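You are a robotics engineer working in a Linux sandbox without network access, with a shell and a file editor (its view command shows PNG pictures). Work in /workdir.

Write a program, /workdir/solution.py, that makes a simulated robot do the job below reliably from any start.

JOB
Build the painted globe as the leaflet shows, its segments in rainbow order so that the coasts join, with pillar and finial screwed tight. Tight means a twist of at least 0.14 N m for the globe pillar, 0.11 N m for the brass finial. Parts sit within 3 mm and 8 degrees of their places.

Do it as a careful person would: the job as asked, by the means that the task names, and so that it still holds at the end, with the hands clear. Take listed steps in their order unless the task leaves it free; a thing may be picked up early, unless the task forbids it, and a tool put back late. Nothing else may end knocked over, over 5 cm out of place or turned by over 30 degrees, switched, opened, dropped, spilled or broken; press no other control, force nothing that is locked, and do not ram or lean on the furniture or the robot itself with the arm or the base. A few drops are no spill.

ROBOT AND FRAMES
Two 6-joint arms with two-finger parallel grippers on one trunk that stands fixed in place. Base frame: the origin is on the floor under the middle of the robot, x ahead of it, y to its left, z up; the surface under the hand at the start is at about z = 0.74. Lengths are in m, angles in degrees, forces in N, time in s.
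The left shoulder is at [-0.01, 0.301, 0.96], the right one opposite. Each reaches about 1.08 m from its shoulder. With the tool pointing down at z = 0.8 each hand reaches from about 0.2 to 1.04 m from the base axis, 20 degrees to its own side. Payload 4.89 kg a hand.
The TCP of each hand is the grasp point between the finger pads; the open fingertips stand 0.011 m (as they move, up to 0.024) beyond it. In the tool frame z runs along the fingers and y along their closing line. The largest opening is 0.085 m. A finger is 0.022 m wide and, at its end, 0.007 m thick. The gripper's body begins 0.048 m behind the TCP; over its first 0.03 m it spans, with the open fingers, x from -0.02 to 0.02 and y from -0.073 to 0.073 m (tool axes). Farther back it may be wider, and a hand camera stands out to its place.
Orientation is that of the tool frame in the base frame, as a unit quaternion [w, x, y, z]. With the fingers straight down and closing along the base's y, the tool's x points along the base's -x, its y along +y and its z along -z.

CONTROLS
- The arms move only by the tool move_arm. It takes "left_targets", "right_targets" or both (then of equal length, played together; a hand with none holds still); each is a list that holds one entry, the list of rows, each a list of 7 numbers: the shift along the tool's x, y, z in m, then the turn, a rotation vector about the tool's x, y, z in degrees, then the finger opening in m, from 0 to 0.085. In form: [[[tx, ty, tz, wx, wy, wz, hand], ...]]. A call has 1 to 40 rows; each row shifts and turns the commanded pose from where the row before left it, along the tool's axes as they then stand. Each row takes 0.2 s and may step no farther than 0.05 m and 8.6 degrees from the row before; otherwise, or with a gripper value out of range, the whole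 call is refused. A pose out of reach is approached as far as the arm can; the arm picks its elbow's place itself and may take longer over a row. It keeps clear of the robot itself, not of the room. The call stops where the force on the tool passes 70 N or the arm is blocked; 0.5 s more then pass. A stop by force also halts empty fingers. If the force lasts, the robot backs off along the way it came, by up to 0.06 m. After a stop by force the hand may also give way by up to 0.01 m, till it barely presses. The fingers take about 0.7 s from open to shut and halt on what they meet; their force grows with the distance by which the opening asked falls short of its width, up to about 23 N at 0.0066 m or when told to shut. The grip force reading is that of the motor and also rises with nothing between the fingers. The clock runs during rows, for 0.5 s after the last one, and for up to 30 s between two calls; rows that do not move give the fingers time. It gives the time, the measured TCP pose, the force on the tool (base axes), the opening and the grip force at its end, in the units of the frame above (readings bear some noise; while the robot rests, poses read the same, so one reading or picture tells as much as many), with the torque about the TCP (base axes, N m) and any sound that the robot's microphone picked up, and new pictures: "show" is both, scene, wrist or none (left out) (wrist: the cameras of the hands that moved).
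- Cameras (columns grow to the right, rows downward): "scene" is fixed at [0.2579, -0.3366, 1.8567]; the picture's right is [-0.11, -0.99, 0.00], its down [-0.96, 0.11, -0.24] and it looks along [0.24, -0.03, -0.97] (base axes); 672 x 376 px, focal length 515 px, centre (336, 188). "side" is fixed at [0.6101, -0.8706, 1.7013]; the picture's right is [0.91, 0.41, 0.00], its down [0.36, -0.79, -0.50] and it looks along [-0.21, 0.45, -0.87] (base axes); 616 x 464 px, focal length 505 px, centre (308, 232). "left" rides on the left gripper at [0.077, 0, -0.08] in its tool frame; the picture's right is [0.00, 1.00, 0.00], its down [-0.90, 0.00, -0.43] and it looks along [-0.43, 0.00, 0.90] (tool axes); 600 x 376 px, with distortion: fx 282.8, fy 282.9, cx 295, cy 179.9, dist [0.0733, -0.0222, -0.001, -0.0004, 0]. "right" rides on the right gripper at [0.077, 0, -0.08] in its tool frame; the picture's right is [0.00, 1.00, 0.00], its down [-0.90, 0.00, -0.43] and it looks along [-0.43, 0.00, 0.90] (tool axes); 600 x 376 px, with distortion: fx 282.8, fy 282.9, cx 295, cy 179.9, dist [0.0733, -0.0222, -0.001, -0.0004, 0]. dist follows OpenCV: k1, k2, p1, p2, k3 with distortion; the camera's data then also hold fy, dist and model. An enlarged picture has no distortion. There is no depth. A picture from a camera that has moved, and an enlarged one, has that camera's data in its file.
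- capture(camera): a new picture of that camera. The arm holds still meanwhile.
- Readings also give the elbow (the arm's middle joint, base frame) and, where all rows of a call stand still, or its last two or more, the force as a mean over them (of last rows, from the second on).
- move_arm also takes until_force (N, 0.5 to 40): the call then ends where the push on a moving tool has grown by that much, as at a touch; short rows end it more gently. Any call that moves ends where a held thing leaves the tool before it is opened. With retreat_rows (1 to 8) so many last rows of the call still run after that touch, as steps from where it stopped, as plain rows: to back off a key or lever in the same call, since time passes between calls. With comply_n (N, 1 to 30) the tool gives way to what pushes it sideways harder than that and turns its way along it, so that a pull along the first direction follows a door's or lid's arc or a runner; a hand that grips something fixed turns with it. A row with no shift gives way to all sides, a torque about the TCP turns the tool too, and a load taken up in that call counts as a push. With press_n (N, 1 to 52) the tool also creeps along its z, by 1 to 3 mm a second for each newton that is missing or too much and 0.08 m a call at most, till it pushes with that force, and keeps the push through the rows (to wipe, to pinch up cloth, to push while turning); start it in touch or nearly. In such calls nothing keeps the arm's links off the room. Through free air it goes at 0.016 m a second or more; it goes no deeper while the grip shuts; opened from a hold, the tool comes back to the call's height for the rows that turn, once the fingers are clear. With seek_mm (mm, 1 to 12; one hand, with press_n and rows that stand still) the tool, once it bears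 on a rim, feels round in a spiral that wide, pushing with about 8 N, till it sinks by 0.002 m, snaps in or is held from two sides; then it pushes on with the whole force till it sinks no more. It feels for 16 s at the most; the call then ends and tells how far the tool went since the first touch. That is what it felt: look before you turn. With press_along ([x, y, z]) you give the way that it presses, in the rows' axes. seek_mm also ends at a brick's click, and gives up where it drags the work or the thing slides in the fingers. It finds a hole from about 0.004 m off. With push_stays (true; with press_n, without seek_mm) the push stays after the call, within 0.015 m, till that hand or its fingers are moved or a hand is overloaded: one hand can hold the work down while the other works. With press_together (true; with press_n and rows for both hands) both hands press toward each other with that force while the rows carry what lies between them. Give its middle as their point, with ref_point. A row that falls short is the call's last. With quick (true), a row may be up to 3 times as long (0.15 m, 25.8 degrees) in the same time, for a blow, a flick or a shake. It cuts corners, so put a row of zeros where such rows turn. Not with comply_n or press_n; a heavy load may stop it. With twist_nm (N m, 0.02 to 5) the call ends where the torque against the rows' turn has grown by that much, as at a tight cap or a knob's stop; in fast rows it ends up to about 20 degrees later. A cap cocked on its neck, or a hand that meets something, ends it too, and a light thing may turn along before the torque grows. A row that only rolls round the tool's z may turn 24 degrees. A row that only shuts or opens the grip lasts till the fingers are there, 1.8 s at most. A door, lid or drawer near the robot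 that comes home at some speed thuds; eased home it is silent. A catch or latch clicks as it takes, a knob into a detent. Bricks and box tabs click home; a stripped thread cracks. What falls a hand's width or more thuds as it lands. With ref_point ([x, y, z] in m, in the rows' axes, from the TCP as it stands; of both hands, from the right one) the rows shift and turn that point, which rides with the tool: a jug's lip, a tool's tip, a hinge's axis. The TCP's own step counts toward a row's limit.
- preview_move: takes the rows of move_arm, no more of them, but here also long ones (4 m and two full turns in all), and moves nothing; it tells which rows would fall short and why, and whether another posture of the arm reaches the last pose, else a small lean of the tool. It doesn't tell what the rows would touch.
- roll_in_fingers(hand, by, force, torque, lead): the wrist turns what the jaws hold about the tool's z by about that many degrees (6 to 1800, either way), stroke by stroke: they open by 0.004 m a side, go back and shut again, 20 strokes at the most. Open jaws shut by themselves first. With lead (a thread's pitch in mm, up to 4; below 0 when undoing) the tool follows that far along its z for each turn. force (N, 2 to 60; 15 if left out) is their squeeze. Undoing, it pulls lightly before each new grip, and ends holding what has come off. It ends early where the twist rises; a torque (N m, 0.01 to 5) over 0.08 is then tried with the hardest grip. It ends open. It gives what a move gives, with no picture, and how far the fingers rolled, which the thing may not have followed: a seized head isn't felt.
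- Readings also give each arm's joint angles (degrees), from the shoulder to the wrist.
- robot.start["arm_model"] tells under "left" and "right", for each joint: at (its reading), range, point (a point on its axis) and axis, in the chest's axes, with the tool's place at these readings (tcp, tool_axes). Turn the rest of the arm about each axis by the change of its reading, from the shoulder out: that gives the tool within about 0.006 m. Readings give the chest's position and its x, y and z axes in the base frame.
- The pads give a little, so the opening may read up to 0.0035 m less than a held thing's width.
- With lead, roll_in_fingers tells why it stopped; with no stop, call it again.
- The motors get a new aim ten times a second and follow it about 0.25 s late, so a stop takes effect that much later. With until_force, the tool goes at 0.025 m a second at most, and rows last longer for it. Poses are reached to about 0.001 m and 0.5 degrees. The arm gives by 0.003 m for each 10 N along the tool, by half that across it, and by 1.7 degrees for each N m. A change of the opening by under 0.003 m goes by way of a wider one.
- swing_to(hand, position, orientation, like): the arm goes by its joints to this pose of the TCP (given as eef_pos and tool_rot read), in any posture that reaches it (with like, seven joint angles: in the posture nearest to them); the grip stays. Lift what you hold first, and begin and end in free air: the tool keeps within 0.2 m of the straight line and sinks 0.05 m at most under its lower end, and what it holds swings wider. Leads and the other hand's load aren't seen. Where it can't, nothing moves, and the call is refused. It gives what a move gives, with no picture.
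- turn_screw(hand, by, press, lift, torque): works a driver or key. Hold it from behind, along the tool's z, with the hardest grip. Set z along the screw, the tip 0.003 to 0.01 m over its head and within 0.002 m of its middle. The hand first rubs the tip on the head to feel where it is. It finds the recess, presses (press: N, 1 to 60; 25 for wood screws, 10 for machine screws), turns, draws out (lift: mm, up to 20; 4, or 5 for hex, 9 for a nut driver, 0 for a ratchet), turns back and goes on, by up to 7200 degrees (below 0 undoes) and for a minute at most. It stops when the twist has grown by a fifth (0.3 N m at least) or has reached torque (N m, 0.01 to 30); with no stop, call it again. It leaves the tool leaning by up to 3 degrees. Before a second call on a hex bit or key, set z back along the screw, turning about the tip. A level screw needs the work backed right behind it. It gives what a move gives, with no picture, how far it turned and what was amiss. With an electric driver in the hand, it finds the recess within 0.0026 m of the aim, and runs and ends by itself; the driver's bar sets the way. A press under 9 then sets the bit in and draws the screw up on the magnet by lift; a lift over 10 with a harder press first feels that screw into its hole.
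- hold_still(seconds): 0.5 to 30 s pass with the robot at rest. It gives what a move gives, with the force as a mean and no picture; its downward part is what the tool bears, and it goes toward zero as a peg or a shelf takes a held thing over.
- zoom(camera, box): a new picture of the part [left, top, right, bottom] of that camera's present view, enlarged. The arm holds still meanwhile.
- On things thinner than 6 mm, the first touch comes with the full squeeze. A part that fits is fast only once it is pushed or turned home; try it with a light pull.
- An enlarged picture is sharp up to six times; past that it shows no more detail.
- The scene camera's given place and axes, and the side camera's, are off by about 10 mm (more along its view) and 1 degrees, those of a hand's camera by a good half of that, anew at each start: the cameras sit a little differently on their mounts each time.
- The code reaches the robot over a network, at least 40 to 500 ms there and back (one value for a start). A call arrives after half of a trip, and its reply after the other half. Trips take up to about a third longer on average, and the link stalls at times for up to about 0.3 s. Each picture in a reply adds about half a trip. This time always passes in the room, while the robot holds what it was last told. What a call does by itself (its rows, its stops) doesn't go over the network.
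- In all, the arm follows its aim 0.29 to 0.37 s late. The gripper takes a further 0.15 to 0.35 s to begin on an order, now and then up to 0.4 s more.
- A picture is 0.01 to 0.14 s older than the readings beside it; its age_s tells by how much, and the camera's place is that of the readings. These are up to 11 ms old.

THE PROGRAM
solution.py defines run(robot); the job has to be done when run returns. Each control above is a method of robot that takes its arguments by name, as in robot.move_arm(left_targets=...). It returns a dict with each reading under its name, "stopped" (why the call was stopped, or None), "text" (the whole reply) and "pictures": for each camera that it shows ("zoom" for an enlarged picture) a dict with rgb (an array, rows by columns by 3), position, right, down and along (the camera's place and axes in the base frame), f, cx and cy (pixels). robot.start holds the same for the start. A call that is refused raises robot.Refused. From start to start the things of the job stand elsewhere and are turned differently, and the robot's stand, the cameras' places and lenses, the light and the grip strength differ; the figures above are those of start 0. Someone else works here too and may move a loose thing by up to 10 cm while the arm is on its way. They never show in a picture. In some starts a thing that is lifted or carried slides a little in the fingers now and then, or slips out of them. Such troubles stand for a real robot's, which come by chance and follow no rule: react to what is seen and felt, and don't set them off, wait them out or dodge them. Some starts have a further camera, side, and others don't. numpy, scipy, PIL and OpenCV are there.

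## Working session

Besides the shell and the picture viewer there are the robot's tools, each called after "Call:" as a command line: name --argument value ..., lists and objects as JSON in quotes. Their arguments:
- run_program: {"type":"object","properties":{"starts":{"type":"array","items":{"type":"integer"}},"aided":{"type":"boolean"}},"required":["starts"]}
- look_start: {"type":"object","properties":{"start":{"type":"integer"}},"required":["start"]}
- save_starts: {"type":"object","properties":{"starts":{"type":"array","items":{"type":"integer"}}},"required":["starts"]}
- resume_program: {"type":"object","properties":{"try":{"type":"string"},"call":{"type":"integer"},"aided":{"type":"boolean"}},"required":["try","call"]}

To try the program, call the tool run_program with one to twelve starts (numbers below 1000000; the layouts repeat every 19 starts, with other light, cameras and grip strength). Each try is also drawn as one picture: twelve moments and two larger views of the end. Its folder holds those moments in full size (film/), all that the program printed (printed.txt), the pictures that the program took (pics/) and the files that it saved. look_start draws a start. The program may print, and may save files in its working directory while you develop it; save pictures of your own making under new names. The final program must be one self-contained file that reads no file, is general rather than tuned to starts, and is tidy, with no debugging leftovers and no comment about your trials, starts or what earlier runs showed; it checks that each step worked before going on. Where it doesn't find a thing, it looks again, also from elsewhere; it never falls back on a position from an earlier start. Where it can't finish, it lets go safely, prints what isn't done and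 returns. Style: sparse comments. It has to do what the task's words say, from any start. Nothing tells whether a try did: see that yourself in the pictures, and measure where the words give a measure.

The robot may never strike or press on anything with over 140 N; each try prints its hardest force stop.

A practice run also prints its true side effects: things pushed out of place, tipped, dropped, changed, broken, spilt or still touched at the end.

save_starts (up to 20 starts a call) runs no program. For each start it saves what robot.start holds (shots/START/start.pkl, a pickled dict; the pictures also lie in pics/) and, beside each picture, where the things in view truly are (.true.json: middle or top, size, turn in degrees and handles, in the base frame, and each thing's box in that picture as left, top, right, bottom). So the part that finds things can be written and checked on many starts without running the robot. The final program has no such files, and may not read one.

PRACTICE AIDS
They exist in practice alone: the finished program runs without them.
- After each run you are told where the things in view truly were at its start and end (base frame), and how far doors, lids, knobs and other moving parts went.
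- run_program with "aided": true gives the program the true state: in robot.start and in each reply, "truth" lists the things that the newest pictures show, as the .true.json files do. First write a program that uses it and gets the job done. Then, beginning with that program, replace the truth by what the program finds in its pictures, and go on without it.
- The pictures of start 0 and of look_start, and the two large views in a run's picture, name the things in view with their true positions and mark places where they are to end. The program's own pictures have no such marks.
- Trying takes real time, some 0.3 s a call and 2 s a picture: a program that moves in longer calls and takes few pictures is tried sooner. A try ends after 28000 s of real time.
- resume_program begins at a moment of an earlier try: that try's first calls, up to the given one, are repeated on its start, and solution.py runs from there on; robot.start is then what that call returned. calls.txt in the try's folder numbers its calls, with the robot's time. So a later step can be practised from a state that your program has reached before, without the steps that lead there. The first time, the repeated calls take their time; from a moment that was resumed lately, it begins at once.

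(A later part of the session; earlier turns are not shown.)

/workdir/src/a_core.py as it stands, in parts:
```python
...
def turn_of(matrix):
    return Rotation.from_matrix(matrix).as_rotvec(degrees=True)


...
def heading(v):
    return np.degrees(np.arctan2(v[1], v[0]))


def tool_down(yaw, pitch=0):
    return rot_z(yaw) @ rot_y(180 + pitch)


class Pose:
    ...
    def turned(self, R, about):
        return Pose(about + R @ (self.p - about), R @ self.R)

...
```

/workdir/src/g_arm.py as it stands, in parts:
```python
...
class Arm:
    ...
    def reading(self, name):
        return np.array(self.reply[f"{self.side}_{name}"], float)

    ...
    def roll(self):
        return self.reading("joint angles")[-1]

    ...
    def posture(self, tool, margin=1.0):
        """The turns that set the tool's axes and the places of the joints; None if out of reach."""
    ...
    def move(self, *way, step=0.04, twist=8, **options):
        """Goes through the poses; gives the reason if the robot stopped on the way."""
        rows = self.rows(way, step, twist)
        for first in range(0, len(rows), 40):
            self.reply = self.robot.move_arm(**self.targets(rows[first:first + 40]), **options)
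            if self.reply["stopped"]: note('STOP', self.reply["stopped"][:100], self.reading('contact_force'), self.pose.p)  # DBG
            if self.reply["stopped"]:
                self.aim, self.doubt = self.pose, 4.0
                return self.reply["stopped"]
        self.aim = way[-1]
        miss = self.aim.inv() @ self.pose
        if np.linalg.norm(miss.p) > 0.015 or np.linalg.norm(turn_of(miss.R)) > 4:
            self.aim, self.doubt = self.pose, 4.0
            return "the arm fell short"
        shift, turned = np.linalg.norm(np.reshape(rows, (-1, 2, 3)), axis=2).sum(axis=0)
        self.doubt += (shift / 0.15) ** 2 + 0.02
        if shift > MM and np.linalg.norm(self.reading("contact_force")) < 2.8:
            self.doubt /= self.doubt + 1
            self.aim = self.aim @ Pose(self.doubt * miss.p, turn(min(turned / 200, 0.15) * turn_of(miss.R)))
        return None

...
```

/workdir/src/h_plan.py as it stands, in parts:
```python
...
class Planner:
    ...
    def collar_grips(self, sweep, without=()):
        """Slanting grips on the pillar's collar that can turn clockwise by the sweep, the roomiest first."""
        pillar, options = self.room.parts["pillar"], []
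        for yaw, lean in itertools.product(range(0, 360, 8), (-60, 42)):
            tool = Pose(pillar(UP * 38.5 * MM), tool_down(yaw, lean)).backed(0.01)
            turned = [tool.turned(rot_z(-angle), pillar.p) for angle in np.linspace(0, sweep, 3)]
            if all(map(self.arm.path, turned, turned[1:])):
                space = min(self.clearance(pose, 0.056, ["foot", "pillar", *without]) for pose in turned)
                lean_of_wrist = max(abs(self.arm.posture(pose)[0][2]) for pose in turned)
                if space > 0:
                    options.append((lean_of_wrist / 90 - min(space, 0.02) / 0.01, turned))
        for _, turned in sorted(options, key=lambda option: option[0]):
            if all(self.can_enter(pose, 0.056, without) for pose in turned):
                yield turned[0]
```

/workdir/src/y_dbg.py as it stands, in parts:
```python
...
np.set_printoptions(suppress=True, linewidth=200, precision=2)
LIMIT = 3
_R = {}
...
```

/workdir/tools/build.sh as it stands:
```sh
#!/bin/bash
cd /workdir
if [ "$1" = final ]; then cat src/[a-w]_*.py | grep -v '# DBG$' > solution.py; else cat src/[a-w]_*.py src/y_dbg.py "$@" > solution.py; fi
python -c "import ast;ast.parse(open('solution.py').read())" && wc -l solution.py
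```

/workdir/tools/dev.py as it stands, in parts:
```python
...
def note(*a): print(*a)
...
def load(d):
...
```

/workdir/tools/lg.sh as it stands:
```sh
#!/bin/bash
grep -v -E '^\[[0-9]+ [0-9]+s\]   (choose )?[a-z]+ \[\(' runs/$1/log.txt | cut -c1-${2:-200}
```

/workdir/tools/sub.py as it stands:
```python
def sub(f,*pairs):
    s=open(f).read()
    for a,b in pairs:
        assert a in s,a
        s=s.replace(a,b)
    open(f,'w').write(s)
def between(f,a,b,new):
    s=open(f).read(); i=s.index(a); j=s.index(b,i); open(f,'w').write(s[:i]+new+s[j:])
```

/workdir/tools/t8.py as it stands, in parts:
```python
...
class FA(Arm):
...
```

```bash
cd /workdir && ls tools runs v | head -150; cat tools/dev.py; cat tools/t7.py tools/t8.py 2>/dev/null
```

```text
runs:
002_start0
003_start9
004_start0
005_start2
006_start2
007_start2
008_start2
009_start2
010_start19
010_start24
010_start26
010_start29
011_start2
012_start38
013_start39
013_start41
013_start42
013_start43
013_start45
013_start46
013_start47
013_start48
013_start50
013_start54
013_start55
013_start57
014_start42
015_start11
015_start2
015_start42
016_start41
017_start41
018_start11
018_start13
018_start2
018_start42
019_start11
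019_start13
019_start2
019_start42

tools:
ba.py
build.sh
cal0.py
dev.py
lg.sh
mont.py
pic.py
plot.py
rect.py
sub.py
t1.py
t10.py
t2.py
t3.py
t4.py
t5.py
t6.py
t7.py
t8.py
t9.py
tab.py
tab2.py

v:
a.png
b.png
m
o1.txt
paints.pkl
sc0.png
sc1.png
sc2.png
sc3.png
import glob,pickle,sys,time,os
for f in sorted(glob.glob('/workdir/src/[a-w]_*.py')): exec(compile(open(f).read(),f,'exec'))
def note(*a): print(*a)
def check(*a): pass
np.set_printoptions(suppress=True,linewidth=200,precision=2)
NM={'weighted globe foot':'foot','globe pillar':'pillar','south cap':'south','north cap':'north','brass finial':'finial',**{c+' globe segment':c for c in RAINBOW}}
def load(d):
    log,T=pickle.load(open(d+'/log.pkl','rb'))
    V=[View(p,Pose(),np.ones(3),WIDE) for t,L,p in log]; tags=[NM.get(t,t) for t,L,p in log]
    S=[v for v,t in zip(V,tags) if t=='survey']
    if os.path.exists(d+'/cal.pkl'): p,R,pts=pickle.load(open(d+'/cal.pkl','rb')); m=Pose(p,R)
    else: m,pts=calibrate(S); pickle.dump((m.p,m.R,pts),open(d+'/cal.pkl','wb'))
    li=light_colour(S,plane_grid((.35,-.65),(.7,.2),.01,.74))
    for v in V: v.adjust(m,li)
    C={}
    for v,t in zip(V,tags):
        if t!='survey': C.setdefault(t,[]).append(v)
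    return S,C,T,m,pts
def tpose(t):
    s=SHAPES[NM[t['name']]]; R=rot_z(t['yaw']); return Pose(np.array(t['centre'])-R@s.middle,R)
def draw(v,items,sc=2,crop=None,others=()):
    im=cv2.resize(v.rgb[...,::-1],None,fx=sc,fy=sc,interpolation=cv2.INTER_CUBIC)
    A=[]
    for shape,pose in items:
        P=pose(shape.outline(pose.local(v.pose.p))[0]); P=P[unhidden(P,v.pose.p,[(shape,pose),*others])&v.free[v.cells(P)]]
        uv=(v.project(P)+.5)*sc-.5; A.append(uv)
        for a in uv: cv2.circle(im,tuple(np.rint(a*16).astype(int)),10,(0,255,0) if shape is not SEGMENT else (255,0,255),-1,cv2.LINE_AA,4)
    if crop:
        A=np.vstack(A); c=(A.min(0)+A.max(0))/2 if len(A) else (300,200); im=cv2.getRectSubPix(im,crop,tuple(map(float,np.rint(c)-.5)))
    return im
def grid(ims,cols):
    ims=list(ims)
    while len(ims)%cols: ims.append(ims[0]*0)
    return np.vstack([np.hstack(ims[i:i+cols]) for i in range(0,len(ims),cols)])
import json,re
class Run:
    def __init__(s,d):
        s.d=d='runs/'+d; z=[int(l.split()[0]) for l in open(d+'/calls.txt') if l.strip().endswith('zoom')]
        s.f=dict(zip(z,sorted(glob.glob(d+'/pics/*_zoom.png'),key=lambda s:int(s.split('/')[-1].split('_')[0])))); s.z=z
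        s.log=open(d+'/log.txt').read().split('\n'); l=[l for l in s.log if 'survey' in l][0]; a,b=re.findall(r'\[([-\d\. e+]+)\]',l)[:2]
        s.mount=Pose(np.array(a.split(),float)*MM,turn(np.array(b.split(),float))); s.light=np.ones(3)
        s.light=light_colour([s.view(n) for n in z[2:12]],plane_grid((.35,-.65),(.7,.2),.01,.74))
    def view(s,n,opening=WIDE):
        j=json.load(open(s.f[n][:-4]+'.json')); j['rgb']=cv2.imread(s.f[n])[...,::-1]; return View(j,s.mount,s.light,opening)
    def before(s,n,k): return [m for m in s.z if m<=n][-k:]
    def lines(s,pat): return [(int(l[1:].split()[0]),l,s.log[i+1]) for i,l in enumerate(s.log) if re.search(pat,l)]
exec(open('tools/dev.py').read())
ims=[]
for d in sys.argv[1:]:
    t0=time.time(); S,C,T,m,pts=load(d); room=Room(.74,S,LEAFLET.find(S,pts,.74)); TT={NM[t['name']]:t for t in T if t['name'] in NM}
    print(d,[(t['centre'],t['yaw']) for t in T if t['name']=='leaflet'],round(time.time()-t0)); o=[]
    for n in ('foot','north',*RAINBOW,'south','pillar','finial'):
        t0=time.time(); F=Finder(n,room,S).search(); s=SHAPES[n]
        if not F: o.append(n+' NONE'); continue
        p,q=F[0]; room.parts[n]=p; t=TT[n]; e=np.linalg.norm(p(s.middle)-t['centre'])*1000
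        alt=max([b for a,b in F if np.linalg.norm(a.p-p.p)>.01],default=0)
        bad=e>4 or abs(p.tilt-t['tilt'])>4 or (s.period and t['tilt']<3 and abs(wrap(p.yaw-t['yaw'],s.period))>4)
        o.append(f"{n[:4]} {q:.2f}/{alt:.2f}"+(f" t{p.tilt:.0f}" if t['tilt'] else '')+(f" BAD e{e:.0f} t{p.tilt:.0f}/{t['tilt']} {p.p}" if bad else '')+f" {time.time()-t0:.0f}s")
    print('  ','; '.join(o),flush=True); room.map_ground(S)
    pickle.dump([(p.p,p.R) for p in room.leaflets],open(d+'/leaf.pkl','wb')); pickle.dump({n:(p.p,p.R) for n,p in room.parts.items()},open(d+'/parts.pkl','wb'))
    im=np.zeros((*room.bare.shape,3),np.uint8); im[...,1]=room.bare*60+room.top*50; im[...,2]=np.clip(room.clutter*12000,0,255); im[...,0]=255*(room.distance(room.ground+UP*.01,table=False)<0); im[room.clutter>.1]=255
    ims.append(cv2.resize(im[::-1,::-1],None,fx=1.7,fy=1.7))
cv2.imwrite('v/a.png',grid(ims,3))
exec(open('tools/dev.py').read())
class FA(Arm):
    def __init__(s,start):
        s.side='right'; s.reply=start; s.base=np.array(start["chest position"])+start["arm_model"]['right']["point"][0]
        s.mount,s.light,s.bias,s.opening=Pose(),np.ones(3),np.zeros(3),WIDE; s.aim=Pose([.5,-.3,1.1],tool_down(0))
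for d in sys.argv[1:]:
    lay=int(d.split('start')[1])%19
    S,C,T,m,pts=load(d); room=Room(.74,S,[Pose(*v) for v in pickle.load(open(d+'/leaf.pkl','rb'))])
    room.parts={n:Pose(*v) for n,v in pickle.load(open(d+'/parts.pkl','rb')).items()}; room.map_ground(S)
    arm=FA(pickle.load(open(f'shots/{lay}/start.pkl','rb'))); P=Planner(arm,room)
    globe=Pose(room.parts['foot'].p,rot_z(225)); print(d,lay,globe.p)
    for n in list(SEATS)[1:]:
        if n not in room.parts: print('  ',n,'missing'); continue
        t0=time.time(); vp=list(itertools.islice(P.viewpoints(room.parts[n](SHAPES[n].hull),[n],[]),3)); t1=time.time()
        g=P.grasp_to_fit(n,globe@SEATS[n]); t2=time.time(); o=''
        if not g:
            r=next(P.regrasps(n),None)
            o=f'REGRASP tilt {room.parts[n].tilt:.0f} '+(f'lean {r[0].lean} contact {r[0].contact} tool {180-(room.parts[n]@r[0].pose).tilt:.0f} place {r[1].p} {r[1].tilt:.0f}' if r else 'NONE')+f' {time.time()-t2:.1f}s'
        else:
            w=next(P.routes(arm.aim,(room.parts[n]@g.pose).backed(.035),g.opening),None); o=f'open {g.opening} route {bool(w)}'
        if n=='pillar':
            room.parts[n]=globe@SEATS[n]; t3=time.time(); o+=f' collar {len(list(P.collar_grips(32)))} {len(list(P.collar_grips(16)))} {time.time()-t3:.1f}s'
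        if not g or not w or n=='pillar' or len(vp)<3: print('  ',n,len(vp),f'{t1-t0:.1f}s {t2-t1:.1f}s',o)
        room.parts[n]=globe@SEATS[n]
```

```bash
cd /workdir && sed -i 's/^LIMIT = 3/LIMIT = 5/' src/y_dbg.py && tools/build.sh && python -c "
import solution" && python -m pyflakes solution.py 2>/dev/null | head
```

```text
1702 solution.py
```

Call:
run_program --starts '[2,11,13,14]' --aided true

```text
start 2: the program ran to its end; ended at 235 s after 131 calls; force stops 0; side effects: none; picture: runs/020_start2/film.png
truly, at the start (base frame, m): weighted globe foot middle [0.497, -0.25, 0.757], turned -90.0 degrees; south cap middle [0.406, -0.116, 0.793], turned -93.0 degrees; red globe segment middle [0.557, 0.108, 0.79], turned -17.0 degrees; orange globe segment middle [0.558, -0.526, 0.799], turned -96.0 degrees; yellow globe segment middle [0.491, -0.649, 0.79], turned 56.0 degrees; green globe segment middle [0.421, 0.113, 0.79], turned -120.0 degrees; teal globe segment middle [0.603, -0.212, 0.79], turned -1.0 degrees; blue globe segment middle [0.558, -0.122, 0.79], turned -71.0 degrees; purple globe segment middle [0.793, -0.02, 0.79], turned 101.0 degrees; pink globe segment middle [0.647, -0.581, 0.79], turned 60.0 degrees; north cap middle [0.407, -0.381, 0.761], turned -90.0 degrees; globe pillar middle [0.51, -0.394, 0.84], turned -25.0 degrees; brass finial middle [0.404, -0.27, 0.754], turned -6.0 degrees; drying board middle [0.497, -0.5, 0.749], turned -90.0 degrees; drying board middle [0.497, 0.0, 0.749], turned -90.0 degrees; black spacer middle [0.427, 0.18, 0.744], turned -180.0 degrees
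truly, at the end (base frame, m): weighted globe foot middle [0.496, -0.252, 0.757], turned -96.0 degrees; south cap middle [0.406, -0.116, 0.793], turned -93.0 degrees; red globe segment middle [0.557, 0.108, 0.79], turned -17.0 degrees; orange globe segment middle [0.558, -0.526, 0.799], turned -96.0 degrees; yellow globe segment middle [0.491, -0.649, 0.79], turned 56.0 degrees; green globe segment middle [0.421, 0.113, 0.79], turned -120.0 degrees; teal globe segment middle [0.603, -0.212, 0.79], turned -1.0 degrees; blue globe segment middle [0.558, -0.122, 0.79], turned -71.0 degrees; purple globe segment middle [0.793, -0.02, 0.79], turned 101.0 degrees; pink globe segment middle [0.647, -0.581, 0.79], turned 60.0 degrees; north cap middle [0.407, -0.381, 0.761], turned -90.0 degrees; globe pillar middle [0.496, -0.252, 0.862], turned -8.0 degrees; brass finial middle [0.404, -0.27, 0.754], turned -6.0 degrees; leaflet middle [0.772, -0.291, 0.873], turned -89.0 degrees; drying board middle [0.497, -0.5, 0.749], turned -90.0 degrees; red hill wheel middle [0.497, 0.48, 0.748], turned -146.0 degrees
CRASH

start 11: the program ran to its end; ended at 279 s after 132 calls; force stops 0; side effects: none; picture: runs/020_start11/film.png
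truly, at the start (base frame, m): weighted globe foot middle [0.454, -0.264, 0.757], turned -95.0 degrees; south cap middle [0.34, -0.119, 0.793], turned -87.0 degrees; red globe segment middle [0.368, 0.102, 0.79], turned 89.0 degrees; orange globe segment middle [0.625, -0.596, 0.79], turned 73.0 degrees; yellow globe segment middle [0.507, -0.405, 0.79], turned -75.0 degrees; green globe segment middle [0.542, -0.127, 0.79], turned -176.0 degrees; teal globe segment middle [0.393, -0.613, 0.79], turned -179.0 degrees; blue globe segment middle [0.561, 0.086, 0.79], turned -34.0 degrees; purple globe segment middle [0.512, -0.036, 0.799], turned -81.0 degrees; pink globe segment middle [0.414, -0.398, 0.79], turned -124.0 degrees; north cap middle [0.309, -0.271, 0.761], turned -93.0 degrees; globe pillar middle [0.442, -0.131, 0.84], turned -59.0 degrees; brass finial middle [0.564, -0.332, 0.754], turned 83.0 degrees; drying board middle [0.441, -0.003, 0.749], turned -90.0 degrees; leaflet middle [0.757, -0.27, 0.873], turned -96.0 degrees; drying board middle [0.447, -0.5, 0.749], turned -90.0 degrees
truly, at the end (base frame, m): weighted globe foot middle [0.449, -0.262, 0.757], turned -106.0 degrees; south cap middle [0.34, -0.119, 0.793], turned -87.0 degrees; red globe segment middle [0.368, 0.102, 0.79], turned 89.0 degrees; orange globe segment middle [0.625, -0.596, 0.79], turned 73.0 degrees; yellow globe segment middle [0.507, -0.405, 0.79], turned -75.0 degrees; green globe segment middle [0.542, -0.127, 0.79], turned -176.0 degrees; teal globe segment middle [0.393, -0.613, 0.79], turned -179.0 degrees; blue globe segment middle [0.561, 0.086, 0.79], turned -34.0 degrees; purple globe segment middle [0.512, -0.036, 0.799], turned -81.0 degrees;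 pink globe segment middle [0.414, -0.398, 0.79], turned -124.0 degrees; north cap middle [0.309, -0.271, 0.761], turned -93.0 degrees; globe pillar middle [0.449, -0.262, 0.862], turned -51.0 degrees; brass finial middle [0.564, -0.332, 0.754], turned 83.0 degrees; leaflet middle [0.757, -0.27, 0.873], turned -96.0 degrees; drying board middle [0.447, -0.5, 0.749], turned -90.0 degrees; red hill wheel middle [0.447, 0.48, 0.748], turned -146.0 degrees
CRASH

start 13: the program ran to its end; ended at 399 s after 214 calls; force stops 0; side effects: none; picture: runs/020_start13/film.png
truly, at the start (base frame, m): weighted globe foot middle [0.606, -0.261, 0.757], turned 67.0 degrees; south cap middle [0.43, -0.18, 0.793], turned -78.0 degrees; red globe segment middle [0.449, 0.059, 0.79], turned -162.0 degrees; orange globe segment middle [0.513, -0.669, 0.79], turned -164.0 degrees; yellow globe segment middle [0.445, -0.301, 0.79], turned -169.0 degrees; green globe segment middle [0.641, -0.121, 0.79], turned 93.0 degrees; teal globe segment middle [0.686, -0.573, 0.799], turned 24.0 degrees; blue globe segment middle [0.782, -0.03, 0.79], turned -60.0 degrees; purple globe segment middle [0.549, 0.045, 0.79], turned -125.0 degrees; pink globe segment middle [0.443, -0.576, 0.799], turned 29.0 degrees; north cap middle [0.443, -0.427, 0.761], turned -96.0 degrees; globe pillar middle [0.574, -0.466, 0.84], turned -71.0 degrees; brass finial middle [0.6, -0.409, 0.754], turned -76.0 degrees; drying board middle [0.547, -0.55, 0.749], turned -90.0 degrees; drying board middle [0.547, -0.05, 0.749], turned -90.0 degrees; black spacer middle [0.477, 0.13, 0.744], turned -180.0 degrees
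truly, at the end (base frame, m): weighted globe foot middle [0.602, -0.263, 0.757], turned 57.0 degrees; south cap middle [0.43, -0.18, 0.793], turned -78.0 degrees; red globe segment middle [0.449, 0.059, 0.79], turned -162.0 degrees; orange globe segment middle [0.513, -0.669, 0.79], turned -164.0 degrees; yellow globe segment middle [0.445, -0.301, 0.79], turned -169.0 degrees; green globe segment middle [0.641, -0.121, 0.79], turned 93.0 degrees; teal globe segment middle [0.686, -0.573, 0.799], turned 24.0 degrees; blue globe segment middle [0.782, -0.03, 0.79], turned -60.0 degrees; purple globe segment middle [0.549, 0.045, 0.79], turned -125.0 degrees; pink globe segment middle [0.443, -0.576, 0.799], turned 29.0 degrees; north cap middle [0.443, -0.427, 0.761], turned -96.0 degrees; globe pillar middle [0.602, -0.263, 0.862], turned -62.0 degrees; brass finial middle [0.6, -0.409, 0.754], turned -76.0 degrees; leaflet middle [0.869, -0.325, 0.873], turned -80.0 degrees; drying board middle [0.547, -0.05, 0.749], turned -90.0 degrees; drying board middle [0.547, -0.55, 0.749], turned -90.0 degrees
Looking again: the arm fell short
CRASH

start 14: the program ran to its end; ended at 433 s after 210 calls; force stops 0; side effects: none; picture: runs/020_start14/film.png
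truly, at the start (base frame, m): weighted globe foot middle [0.547, -0.3, 0.757], turned -90.0 degrees; south cap middle [0.439, -0.168, 0.793], turned -87.0 degrees; red globe segment middle [0.457, -0.04, 0.799], turned 149.0 degrees; orange globe segment middle [0.559, -0.468, 0.79], turned 2.0 degrees; yellow globe segment middle [0.41, -0.293, 0.79], turned 131.0 degrees; green globe segment middle [0.644, -0.179, 0.79], turned -44.0 degrees; teal globe segment middle [0.425, -0.615, 0.799], turned 25.0 degrees; blue globe segment middle [0.468, 0.058, 0.79], turned 59.0 degrees; purple globe segment middle [0.789, -0.006, 0.79], turned -132.0 degrees; pink globe segment middle [0.668, -0.296, 0.79], turned -112.0 degrees; north cap middle [0.441, -0.46, 0.761], turned -99.0 degrees; globe pillar middle [0.567, -0.183, 0.84], turned -88.0 degrees; brass finial middle [0.609, -0.404, 0.754], turned 96.0 degrees; drying board middle [0.575, -0.592, 0.749], turned -93.0 degrees; drying board middle [0.547, -0.05, 0.749], turned -90.0 degrees; black spacer middle [0.477, 0.13, 0.744], turned -180.0 degrees
truly, at the end (base frame, m): weighted globe foot middle [0.545, -0.304, 0.757], turned -95.0 degrees; south cap middle [0.439, -0.168, 0.793], turned -87.0 degrees; red globe segment middle [0.457, -0.04, 0.799], turned 149.0 degrees; orange globe segment middle [0.559, -0.468, 0.79], turned 2.0 degrees; yellow globe segment middle [0.41, -0.293, 0.79], turned 131.0 degrees; green globe segment middle [0.644, -0.179, 0.79], turned -44.0 degrees; teal globe segment middle [0.425, -0.615, 0.799], turned 25.0 degrees; blue globe segment middle [0.468, 0.058, 0.79], turned 59.0 degrees; purple globe segment middle [0.789, -0.006, 0.79], turned -132.0 degrees; pink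 globe segment middle [0.668, -0.296, 0.79], turned -112.0 degrees; north cap middle [0.441, -0.46, 0.761], turned -99.0 degrees; globe pillar middle [0.545, -0.304, 0.862], turned -74.0 degrees; brass finial middle [0.609, -0.404, 0.754], turned 96.0 degrees; leaflet middle [0.83, -0.297, 0.873], turned -92.0 degrees; drying board middle [0.575, -0.592, 0.749], turned -93.0 degrees; red hill wheel middle [0.547, 0.43, 0.748], turned -146.0 degrees
Looking again: the arm fell short
CRASH
```

```bash
cd /workdir; tools/lg.sh 020_start2 | tail -50; tools/lg.sh 020_start13 | head -40;  tools/lg.sh 020_start14 | head -30
```

```text
[81 149s] line up [-0.09  0.29  0.  ] 0.0 0.97
[87 158s] sink 4.8 [ 0.04 -0.4  -1.  ] [-0.72 -0.32  1.22] [0.08 0.03]
[89 160s] thread pillar 3.6 0.98 0.92 [0.2  0.02] [-0.02  0.1 ]
      vs truth [-1.4 -0.1 -1.7] yaw -0.0 tilt 0.0 0 [0.767, 0.967]
[93 170s]   stroke [ 0.   -0.01  0.02] [-0.5 -0.5  2.8] 0.008 24.5
[95 171s] thread pillar 2.6 0.98 0.85 [-0.47  0.09] [-0.01 -0.06]
      vs truth [-1.3 -0.4 -1.6] yaw 0.0 tilt 0.0 0 [0.766, 0.966]
[99 182s]   stroke [-0.09  0.11  0.03] [-2.  -2.9  0.3] 0.008 24.8
[101 183s] thread pillar 2.2 0.98 0.88 [0.95 1.53] [ 0.06 -0.04]
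      vs truth [-1.5 -0.  -1.1] yaw 0.0 tilt 0.0 0 [0.765, 0.965]
[105 194s]   stroke [-0.03  0.08  0.02] [-2.4 -0.2 -0.3] 0.0082 24.4
[107 195s] thread pillar 0.5 0.98 0.88 [-0.06  0.41] [ 0.07 -0.01]
      vs truth [-1.4  0.1 -1.7] yaw -0.0 tilt 0.0 0 [0.764, 0.964]
[111 206s]   stroke [-0.02  0.    0.03] [1.1 0.6 1.9] 0.0076 25.2
[113 207s] thread pillar -0.3 0.98 0.85 [-0.56 -0.3 ] [ 0.06 -0.01]
      vs truth [-1.3  0.  -1.5] yaw -0.0 tilt 0.0 0 [0.763, 0.963]
[117 216s] STOP stopped in row 11 (right hand): the torque grew by the amount asked; the commanded pose is now the m [0.8 0.7 0.5] [ 0.49 -0.25  0.94]
[117 216s]   stroke [ 0.   -0.04 -0.01] [0.8 0.7 0.5] 0.0081 24.4
[119 218s] thread pillar -1.1 1.0 0.93 [-0.01  0.18] [-0.02  0.14]
      vs truth [-1.   0.5 -1.3] yaw 0.0 tilt 0.0 0 [0.762, 0.963]
[131 235s] globe [ 0.23 -0.07  0.  ] 0.0 0.83 [ 495.22 -251.71  739.76] 0.0
Traceback (most recent call last):
  File "solution.py", line 1700, in run
    try: _run(_Spy(robot))
         ~~~~^^^^^^^^^^^^^
  File "solution.py", line 1668, in run
    builder.build()
    ~~~~~~~~~~~~~^^
  File "solution.py", line 1655, in build
    self.add(self.missing()[0])
    ~~~~~~~~^^^^^^^^^^^^^^^^^^^
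  File "solution.py", line 1614, in add
    screw()
    ~~~~~^^
  File "solution.py", line 1578, in screw_pillar
    tool, sweep = next((grip for grip in grips if self.travel(grip[0].backed(0.035))), (None, 0))
                  ~~~~^^^^^^^^^^^^^^^^^^^^^^^^^^^^^^^^^^^^^^^^^^^^^^^^^^^^^^^^^^^^^^^^^^^^^^^^^^^
  File "solution.py", line 1578, in <genexpr>
    tool, sweep = next((grip for grip in grips if self.travel(grip[0].backed(0.035))), (None, 0))
                                         ^^^^^
  File "solution.py", line 1577, in <genexpr>
    grips = ((tool, sweep) for sweep in (32, 16) for tool in self.plan.collar_grips(sweep))
                                                             ~~~~~~~~~~~~~~~~~~~~~~^^^^^^^
  File "solution.py", line 1075, in collar_grips
    lean_of_wrist = max(abs(self.arm.posture(pose)[0][2]) for pose in turned)
  File "solution.py", line 1075, in <genexpr>
    lean_of_wrist = max(abs(self.arm.posture(pose)[0][2]) for pose in turned)
                            ~~~~~~~~~~~~~~~~~~~~~~^^^
TypeError: 'NoneType' object is not subscriptable
CRASH
[40 60s] leaflet 366 7 0.95 [ 873.36 -324.67] 9.5
[40 60s] leaflet 144 10 0.97 [840.48 280.01] -0.2
[40 60s] survey 18 856 [-5.24 -1.43 -0.84] [ 0.   -0.03 -0.46]
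[58 120s] globe [ 0.06 -0.35 -0.71] 0.0 0.86 [ 606.44 -261.83  738.69] 0.0
[63 145s] level 0.9677339703221266 [ 606.44 -261.83  739.66] [-0.7 -1.3  2.5]
[73 159s] locate pillar 3 0.71 [ 574.57 -466.17  739.07] 0.1
      vs truth [ 0.7 -0.  -0.9] yaw 0.0 tilt 0.1 0 [0.74, 0.94]
[76 167s] hover pillar [-0.29 -0.15  0.01] 0.93 lean 0 contact 0.036 0.022
[78 172s] grip 0.0075 [ 0.1 -0.2 -1. ] [0.5  0.11 0.33]
[82 179s] in hand pillar [-0.74 -0.3   0.04] [ 0.06  0.58 -0.11] 0.95 (0, 0)
      vs truth [ 1.4 -0.4 -1.7] yaw -0.0 tilt 0.7 0 [0.792, 0.993]
[83 179s] line up [0.15 0.34 0.  ] 0.0 0.96
[89 190s] sink 4.4 [ 0.87  0.31 -1.  ] [1.17 1.83 0.94] [0.48 0.79]
[91 191s] thread pillar 4.8 0.99 0.93 [-0.64 -0.33] [0.07 0.03]
      vs truth [ 0.5 -0.6 -0.6] yaw -0.0 tilt 0.0 0 [0.767, 0.967]
[95 201s]   stroke [ 0.01 -0.04  0.01] [-1.5 -3.5  3.6] 0.0076 32.7
[97 202s] thread pillar 3.5 0.98 0.88 [0.55 2.04] [ 0.12 -0.  ]
      vs truth [ 0.8 -0.1 -0.8] yaw -0.0 tilt 0.0 0 [0.766, 0.966]
[101 214s]   stroke [-0.05 -0.02  0.01] [-1.1 -2.3  3.9] 0.0078 32.4
[103 216s] thread pillar 2.6 0.98 0.91 [0.25 0.66] [ 0.15 -0.04]
      vs truth [ 0.9 -0.2 -0.7] yaw 0.0 tilt 0.0 0 [0.765, 0.965]
[107 226s]   stroke [-0.02  0.01  0.02] [ 0.2 -0.6  2.6] 0.0082 32.5
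[109 228s] thread pillar 1.4 0.99 0.88 [0.27 0.58] [ 0.13 -0.02]
      vs truth [ 0.8 -0.4 -0.9] yaw 0.0 tilt 0.0 0 [0.764, 0.964]
[113 239s]   stroke [0.03 0.22 0.03] [-3.7  0.2  3.7] 0.0083 33.1
[115 241s] thread pillar 0.3 0.97 0.89 [1.96 0.19] [ 0.11 -0.04]
      vs truth [ 0.   0.1 -1. ] yaw -0.0 tilt 0.0 0 [0.763, 0.963]
[119 251s] STOP stopped in row 10 (right hand): the torque grew by the amount asked; the commanded pose is now the m [ 0.1  1.6 -0.1] [ 0.6  -0.26  0.94]
[119 251s]   stroke [ 0.01  0.   -0.05] [ 0.1  1.6 -0.1] 0.0077 32.6
[121 252s] thread pillar -0.2 1.0 0.94 [0.45 0.45] [ 0.02 -0.1 ]
      vs truth [-0.1 -0.3 -0.5] yaw 0.0 tilt 0.0 0 [0.762, 0.963]
Looking again: the arm fell short
[166 323s] leaflet 411 5 0.91 [ 873.27 -324.05] 9.9
[166 323s] leaflet 176 7 0.96 [841.76 280.41] -0.1
[166 323s] survey 18 982 [-5.03 -0.97 -1.62] [ 0.03 -0.06 -0.46]
[184 356s] globe [-0.07 -0.09  0.  ] 0.0 0.89 [ 601.93 -263.28  739.66] 0.0
[193 367s] globe [0.29 0.09 0.  ] 0.0 0.9 [ 602.23 -263.19  739.66] 0.0
[193 367s] inspect pillar [ 0.17 -0.06 -0.1 ] [-0.04  0.06  0.  ] 0.97
      vs truth [ 0.5 -0.2 -0.4] yaw -0.0 tilt 0.1 0 [0.762, 0.963]
[196 372s] thread pillar -1.9 1.0 0.95 [ 0.86 -0.99] [0.34 0.11]
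[40 72s] leaflet 857 8 0.84 [ 831.62 -296.18] -2.3
[40 72s] leaflet 212 11 0.9 [840.   281.06] -0.2
[40 72s] survey 18 1740 [  2.06   2.45 -11.17] [-0.12  0.18  0.01]
[58 134s] globe [ 0.14  0.12 -0.6 ] 0.0 0.82 [ 545.91 -299.12  739.11] 0.0
[61 144s] level 0.4781190519455025 [ 545.91 -299.12  739.59] [0.  0.4 2.5]
[71 161s] locate pillar 3 0.78 [ 565.53 -182.43  739.25] 0.1
      vs truth [-1.3  0.6 -0.7] yaw 0.0 tilt 0.1 0 [0.74, 0.94]
[74 166s] hover pillar [ 0.19  0.21 -0.13] 0.9 lean 0 contact 0.036 0.022
[76 173s] grip 0.008 [-0.4 -0.7  0.6] [-1.01  0.11 -1.69]
[80 180s] in hand pillar [-1.07 -0.26 -0.23] [-0.05  0.32  0.55] 0.91 (0, 0)
      vs truth [-0.4  0.8 -1.2] yaw 0.0 tilt 0.3 0 [0.791, 0.992]
[81 180s] line up [-0.07 -0.22  0.  ] 0.0 0.9
[85 189s] sink 5.0 [ 0.23 -1.05 -0.2 ] [-0.75 -0.22  1.56] [ 0.33 -0.14]
[87 191s] thread pillar 5.2 0.99 0.92 [-1.06 -0.12] [-0.06 -0.06]
      vs truth [-1.4  0.5 -0.2] yaw -0.0 tilt 0.0 0 [0.767, 0.967]
[91 202s]   stroke [-0.01  0.02  0.02] [-0.6 -0.1  3. ] 0.0083 34.6
[93 204s] thread pillar 4.2 0.94 0.92 [0.51 0.08] [ 0.08 -0.06]
      vs truth [-1.2  0.4 -0.2] yaw 0.0 tilt 0.0 0 [0.766, 0.966]
[97 216s]   stroke [0.06 0.   0.04] [2.6 2.3 2. ] 0.008 33.6
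[99 218s] thread pillar 3.0 0.93 0.9 [-0.14 -0.56] [ 0.13 -0.05]
      vs truth [-1.2  1.2 -0.5] yaw -0.0 tilt 0.0 0 [0.765, 0.965]
[103 231s]   stroke [-0.07 -0.06  0.  ] [ 2.4 -1.9  0.8] 0.0078 33.9
[105 233s] thread pillar 1.7 0.93 0.89 [-0.02  0.45] [ 0.08 -0.04]
      vs truth [-1.   0.6 -0.7] yaw -0.0 tilt 0.0 0 [0.764, 0.964]
[109 246s]   stroke [-0.01  0.01  0.03] [ 0.6 -0.5  0.2] 0.0076 34.1
[111 248s] thread pillar 0.5 0.93 0.9 [0.6  0.36] [ 0.12 -0.  ]
      vs truth [-0.9  0.7 -0.9] yaw 0.0 tilt 0.0 0 [0.763, 0.963]
[115 259s] STOP stopped in row 10 (right hand): the torque grew by the amount asked; the commanded pose is now the m [-1.   1.1 -0.4] [ 0.54 -0.3   0.94]
[115 259s]   stroke [0.05 0.05 0.04] [-1.   1.1 -0.4] 0.0083 33.6
[117 261s] thread pillar -0.0 0.98 0.91 [ 1.75 -0.27] [ 0.02 -0.12]
```

```bash
cd /workdir && sed -n 115,128p runs/020_start13/calls.txt | cut -c1-400; ls runs/020_start13; tools/lg.sh 020_start14 | sed -n 30,50p; tools/lg.sh 020_start11 | head -20;  tools/lg.sh 020_start2 | head -12
```

```text
115 241.4 s zoom
116 242.5 s move_arm
117 246.3 s move_arm
118 247.8 s move_arm
119 250.8 s move_arm
120 252.2 s move_arm
121 252.4 s zoom
122 253.5 s move_arm
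123 256.1 s move_arm
124 258.7 s move_arm
125 258.9 s preview_move
126 263.0 s move_arm
127 263.1 s zoom
128 263.3 s preview_move
calls.txt
film
film.png
log.txt
pics
printed.txt
solution.py
[117 261s] thread pillar -0.0 0.98 0.91 [ 1.75 -0.27] [ 0.02 -0.12]
      vs truth [-0.9  0.9 -0.5] yaw -0.0 tilt 0.0 0 [0.762, 0.963]
Looking again: the arm fell short
[162 343s] leaflet 784 7 0.78 [ 832.97 -296.32] -2.5
[162 343s] leaflet 334 7 0.87 [841.23 281.07] -0.2
[162 343s] survey 18 2228 [  1.89   3.35 -12.51] [-0.06  0.19  0.01]
[180 381s] globe [ 0.26 -0.07  0.  ] 0.0 0.8 [ 543.91 -302.99  739.59] 0.0
[189 395s] globe [-0.2  -0.24  0.  ] 0.0 0.85 [ 543.71 -303.23  739.59] 0.0
[189 395s] inspect pillar [ 0.01  0.05 -0.2 ] [-0.06  0.11  0.  ] 0.95
      vs truth [-1.1  0.9 -0.6] yaw -0.0 tilt 0.1 0 [0.762, 0.963]
[192 401s] thread pillar -0.8 0.98 0.9 [-3.61  1.23] [ 0.06 -0.11]
      vs truth [-1.   1.  -1.2] yaw -0.0 tilt 0.0 0 [0.762, 0.963]
[196 410s] STOP stopped in row 3 (right hand): the torque grew by the amount asked; the commanded pose is now the me [0.4 0.1 1. ] [ 0.55 -0.3   0.94]
[196 410s]   stroke [ 0.02 -0.02 -0.01] [0.4 0.1 1. ] 0.0078 33.9
[198 412s] thread pillar -1.8 1.0 0.9 [ 1.64 -0.39] [0.1  0.11]
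      vs truth [-0.8  1.1 -2.2] yaw -0.0 tilt 0.0 0 [0.762, 0.963]
[210 432s] globe [0.13 0.13 0.  ] 0.0 0.85 [ 544.21 -302.89  739.59] 0.0
Traceback (most recent call last):
  File "solution.py", line 1700, in run
    try: _run(_Spy(robot))
         ~~~~^^^^^^^^^^^^^
[40 69s] leaflet 627 6 0.96 [ 761.  -269.7] -5.8
[40 69s] leaflet 255 6 0.97 [740.07 331.11] -0.0
[40 69s] survey 18 1339 [-2.43  4.75  2.59] [-0.1  -0.09 -0.61]
[58 129s] globe [ 0.04 -0.39 -0.45] 0.0 0.81 [ 454.27 -262.99  738.46] 0.0
[61 139s] level 1.2246957129028457 [ 454.27 -262.99  739.68] [ 0.6 -0.5  3.3]
[71 155s] locate pillar 3 0.78 [ 441.9  -130.4   739.03] 0.1
      vs truth [ 0.1  0.5 -1. ] yaw 0.0 tilt 0.1 0 [0.74, 0.94]
[74 160s] hover pillar [ 0.76 -0.13 -0.04] 0.92 lean 0 contact 0.036 0.022
[76 166s] grip 0.0079 [-0.1  0.2 -0.9] [ 0.06  0.59 -1.75]
[80 173s] in hand pillar [-0.67 -0.12 -0.49] [ 0.01  0.02 -0.21] 0.9 (0, 0)
      vs truth [ 0.2  0.9 -0.9] yaw -0.0 tilt 0.2 0 [0.792, 0.993]
[81 173s] line up [0.1  0.23 0.  ] 0.0 0.98
[88 186s] sink 5.1 [-1.15  0.21 -0.8 ] [0.04 0.74 1.33] [0.23 0.44]
[90 188s] thread pillar 4.9 1.0 0.91 [ 0.34 -0.41] [-0.04 -0.15]
      vs truth [ 0.   0.4 -0.4] yaw 0.0 tilt 0.0 0 [0.767, 0.967]
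[94 199s]   stroke [-0.03 -0.03  0.04] [ 0.   0.  -1.1] 0.0077 39.5
[96 201s] thread pillar 4.0 0.96 0.93 [0.04 0.07] [ 0.14 -0.09]
      vs truth [ 0.4  0.4 -0.3] yaw -0.0 tilt 0.0 0 [0.766, 0.966]
[100 213s]   stroke [-0.01  0.01  0.  ] [ 0.5 -0.1  2.6] 0.008 40.1
[102 215s] thread pillar 2.7 0.96 0.92 [-0.   -0.21] [ 0.12 -0.12]
[40 56s] leaflet 768 9 0.79 [ 773.35 -291.73] 0.1
[40 56s] leaflet 213 8 0.8 [790.02 330.29] -0.2
[40 56s] survey 18 1469 [-3.62 -2.29 13.  ] [ 0.15  0.26 -0.02]
[43 89s] no route [ 0.28 -0.41  1.05]
[58 110s] globe [ 0.38 -0.16 -0.67] 0.0 0.83 [ 495.98 -250.19  739.79] 0.0
[61 118s] level -0.0367328380875831 [ 495.98 -250.19  739.76] [-0.1  0.   4. ]
[71 131s] locate pillar 3 0.67 [ 508.91 -394.43  739.37] 0.0
      vs truth [-1.1 -0.4 -0.6] yaw -0.0 tilt 0.0 0 [0.74, 0.94]
[74 138s] hover pillar [-0.2   0.37 -0.06] 0.9 lean 0 contact 0.036 0.022
[76 143s] grip 0.0077 [ 0.4 -0.4 -0.5] [0.28 0.4  0.39]
[80 149s] in hand pillar [ 1.   -0.02  0.17] [-0.05 -0.27  0.13] 0.92 (0, 0)
      vs truth [-1.7  0.5 -0.7] yaw -0.0 tilt 0.4 0 [0.792, 0.992]
```

```bash
cd /workdir && sed -n 125,136p runs/020_start13/calls.txt; sed -n 118,130p runs/020_start14/calls.txt; python - <<'E'
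exec(open('tools/sub.py').read())
sub('src/h_plan.py',("if all(map(self.arm.path, turned, turned[1:])):","if all(map(self.arm.posture, turned)) and all(map(self.arm.path, turned, turned[1:])):"))
sub('src/g_arm.py',("""            self.aim, self.doubt = self.pose, 4.0
            return "the arm fell short\"""","""            note('SHORT', miss.p * 1000, turn_of(miss.R), self.aim.p, self.posture(self.aim, -9) and self.posture(self.aim, -9)[0], self.reading('joint angles'), len(rows), self.reply['text'][:300].replace('\\n', ' '))  # DBG
            self.aim, self.doubt = self.pose, 4.0
            return "the arm fell short\""""))
E
grep -n "posture(" src/*.py | grep "\[0\]" | cut -c1-170
```

```text
125 258.9 s preview_move
126 263.0 s move_arm
127 263.1 s zoom
128 263.3 s preview_move
129 267.8 s move_arm
130 268.8 s move_arm
131 276.0 s move_arm
132 276.2 s zoom
133 278.5 s move_arm
134 278.6 s zoom
135 280.8 s move_arm
136 280.9 s zoom
118 262.8 s move_arm
119 265.2 s move_arm
120 268.0 s move_arm
121 268.5 s preview_move
122 272.7 s move_arm
123 273.1 s zoom
124 273.7 s preview_move
125 277.9 s move_arm
126 279.2 s move_arm
127 285.0 s move_arm
128 285.5 s zoom
129 288.1 s move_arm
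130 288.5 s zoom
src/g_arm.py:122:            note('SHORT', miss.p * 1000, turn_of(miss.R), self.aim.p, self.posture(self.aim, -9) and self.posture(self.aim, -9)[0], self.reading('joint a
src/h_plan.py:69:                if posture and posture[0][0] > Arm.LEAST_SWING + 7 and self.arm.posture(tool.shifted(UP * 0.01)):
src/h_plan.py:95:                rolls = [self.arm.posture(tool)[0][3] for tool in ends]
src/h_plan.py:170:                lean_of_wrist = max(abs(self.arm.posture(pose)[0][2]) for pose in turned)
src/m_build.py:304:                note('shift', name, 'tool tilt', round(180 - start.tilt), round(180 - end.tilt), place.p, round(place.tilt), self.arm.posture(start)[0]
```

```bash
cd /workdir && cat > solution.py <<'E'
def run(robot):
    print(robot.start['text'][:1800])
E
```

```text
(no output)
```

Call:
resume_program --try "020_start13" --call 129

```text
start 13: the program ran to its end; ended at 268 s after 0 calls; force stops 0; side effects: none; picture: runs/021_start13/film.png
truly, at the start (base frame, m): weighted globe foot middle [0.606, -0.261, 0.757], turned 67.0 degrees; south cap middle [0.43, -0.18, 0.793], turned -78.0 degrees; red globe segment middle [0.449, 0.059, 0.79], turned -162.0 degrees; orange globe segment middle [0.513, -0.669, 0.79], turned -164.0 degrees; yellow globe segment middle [0.445, -0.301, 0.79], turned -169.0 degrees; green globe segment middle [0.641, -0.121, 0.79], turned 93.0 degrees; teal globe segment middle [0.686, -0.573, 0.799], turned 24.0 degrees; blue globe segment middle [0.782, -0.03, 0.79], turned -60.0 degrees; purple globe segment middle [0.549, 0.045, 0.79], turned -125.0 degrees; pink globe segment middle [0.443, -0.576, 0.799], turned 29.0 degrees; north cap middle [0.443, -0.427,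 0.761], turned -96.0 degrees; globe pillar middle [0.574, -0.466, 0.84], turned -71.0 degrees; brass finial middle [0.6, -0.409, 0.754], turned -76.0 degrees; drying board middle [0.547, -0.55, 0.749], turned -90.0 degrees; drying board middle [0.547, -0.05, 0.749], turned -90.0 degrees; black spacer middle [0.477, 0.13, 0.744], turned -180.0 degrees
truly, at the end (base frame, m): weighted globe foot middle [0.602, -0.263, 0.757], turned 57.0 degrees; south cap middle [0.43, -0.18, 0.793], turned -78.0 degrees; red globe segment middle [0.449, 0.059, 0.79], turned -162.0 degrees; orange globe segment middle [0.513, -0.669, 0.79], turned -164.0 degrees; yellow globe segment middle [0.445, -0.301, 0.79], turned -169.0 degrees; green globe segment middle [0.641, -0.121, 0.79], turned 93.0 degrees; teal globe segment middle [0.686, -0.573, 0.799], turned 24.0 degrees; blue globe segment middle [0.782, -0.03, 0.79], turned -60.0 degrees; purple globe segment middle [0.549, 0.045, 0.79], turned -125.0 degrees; pink globe segment middle [0.443, -0.576, 0.799], turned 29.0 degrees; north cap middle [0.443, -0.427, 0.761], turned -96.0 degrees; globe pillar middle [0.602, -0.263, 0.862], turned -62.0 degrees; brass finial middle [0.6, -0.409, 0.754], turned -76.0 degrees; drying board middle [0.547, -0.55, 0.749], turned -90.0 degrees; red hill wheel middle [0.547, 0.43, 0.748], turned -146.0 degrees
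clock: 267.8
left_eef_pos: [0.3792, 0.5192, 1.1503]
left_tool_rot: [0.0, 0.0, 1.0, 0.0]
left_contact_force: [0.2, -0.7, 0.3]
left_mean force: [0.05, 0.19, -0.06]
left_wrist_torque: [0.01, 0.04, 0.03]
left_gripper_width: 0.0853
left_finger_force: 0.1
left_joint angles: [-40.9, -25.5, 0.0, 108.3, 82.9, 90.0, -40.9]
left_elbow: [-0.0762, 0.296, 1.3423]
right_eef_pos: [0.4547, -0.4122, 1.0848]
right_tool_rot: [0.013, 0.971, -0.233, 0.052]
right_contact_force: [0.1, -0.4, -0.3]
right_mean force: [-0.14, -0.32, 0.03]
right_wrist_torque: [-0.03, -0.05, 0.01]
right_gripper_width: 0.0852
right_finger_force: 0.1
right_joint angles: [-18.0, -19.5, 0.0, 116.2, 102.9, 91.1, -171.0]
right_elbow: [-0.0741, -0.3696, 1.3638]
right joints allow a turn about the tool's z of: [340.0, 0.0]
chest position: [0.0, -0.0002, 0.9602]
chest axes: [[1.0, 0.0, 0.0], [0.0, 1.0, 0.0], [0.0, 0.0, 1.0]]
```

```bash
cd /workdir && export OMP_NUM_THREADS=1 OPENBLAS_NUM_THREADS=1 && cat > /tmp/a.py <<'E'
exec(open('tools/t8.py').read().split('for d in sys')[0])
st=pickle.load(open('shots/13/start.pkl','rb')); print(st['arm_model']['right']['range'])
a=FA(st); w,x,y,z=[0.013, 0.971, -0.233, 0.052]; P=Pose([0.4547, -0.4122, 1.0848],Rotation.from_quat([x,y,z,w]).as_matrix())
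print(a.posture(P,0)[0], heading(-P.R[:,0]), P.tilt)
for yaw in (150,180): print(a.posture(Pose(P.p,tool_down(yaw,6)),-9)[0])
print([l for l in st['text'].split('\n') if 'allow' in l])
E
python /tmp/a.py; grep -h "allow a turn" -r runs/*/printed.txt | head
```

```text
[[-170.0, 170.0], [-95.0, 112.0], [0.0, 0.0], [2.0, 164.0], [-66.0, 273.0], [-170.0, 170.0], [-175.0, 175.0]]
[ -18.02   -6.06   -1.01 -171.09] 153.0161333626864 173.854914029585
[ -17.86   -5.87   -1.26 -167.93]
[-20.02  -5.64   2.05 160.08]
[]
right joints allow a turn about the tool's z of: [170.0, -170.0]
right joints allow a turn about the tool's z of: [170.0, -180.0]
right joints allow a turn about the tool's z of: [110.0, -240.0]
['stopped', 'text', 'clock', 'left_eef_pos', 'left_tool_rot', 'left_contact_force', 'left_mean force', 'left_wrist_torque', 'left_gripper_width', 'left_finger_force', 'left_joint angles', 'left_elbow', 'right_eef_pos', 'right_tool_rot', 'right_contact_force', 'right_mean force', 'right_wrist_torque', 'right_gripper_width', 'right_finger_force', 'right_joint angles', 'right_elbow', "right joints allow a turn about the tool's z of", 'chest position', 'chest axes', 'truth', 'pictures']
right joints allow a turn about the tool's z of: [120.0, -230.0]
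right joints allow a turn about the tool's z of: [310.0, -30.0]
right joints allow a turn about the tool's z of: [260.0, -80.0]
right joints allow a turn about the tool's z of: [60.0, -290.0]
right joints allow a turn about the tool's z of: [40.0, -300.0]
right joints allow a turn about the tool's z of: [130.0, -210.0]
```

```bash
cd /workdir && python - <<'E'
exec(open('tools/sub.py').read())
sub('src/g_arm.py',("""            if self.reply["stopped"]:
                self.aim, self.doubt = self.pose, 4.0
                return self.reply["stopped"]
""","""            if self.reply["stopped"]:
                return self.come_to_rest(self.reply["stopped"])
"""),("""            self.aim, self.doubt = self.pose, 4.0
            return "the arm fell short\"""","""            return self.come_to_rest("the arm fell short")"""),
("""        if self.reply["stopped"]:
            self.aim, self.doubt = self.pose, 4.0
        return push""","""        if self.reply["stopped"]:
            self.come_to_rest(self.reply["stopped"])
        return push"""),
("""    def press(self, depth, force):""","""    def come_to_rest(self, reason):
        self.reply = self.robot.hold_still(seconds=0.5)
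        self.aim, self.doubt = self.pose, 4.0
        return reason

    def press(self, depth, force):"""))
E
tools/build.sh; (sleep 200; top -b -n 1 | head -15 > /tmp/top.txt) > /dev/null 2>&1 &
```

```text
1706 solution.py
```

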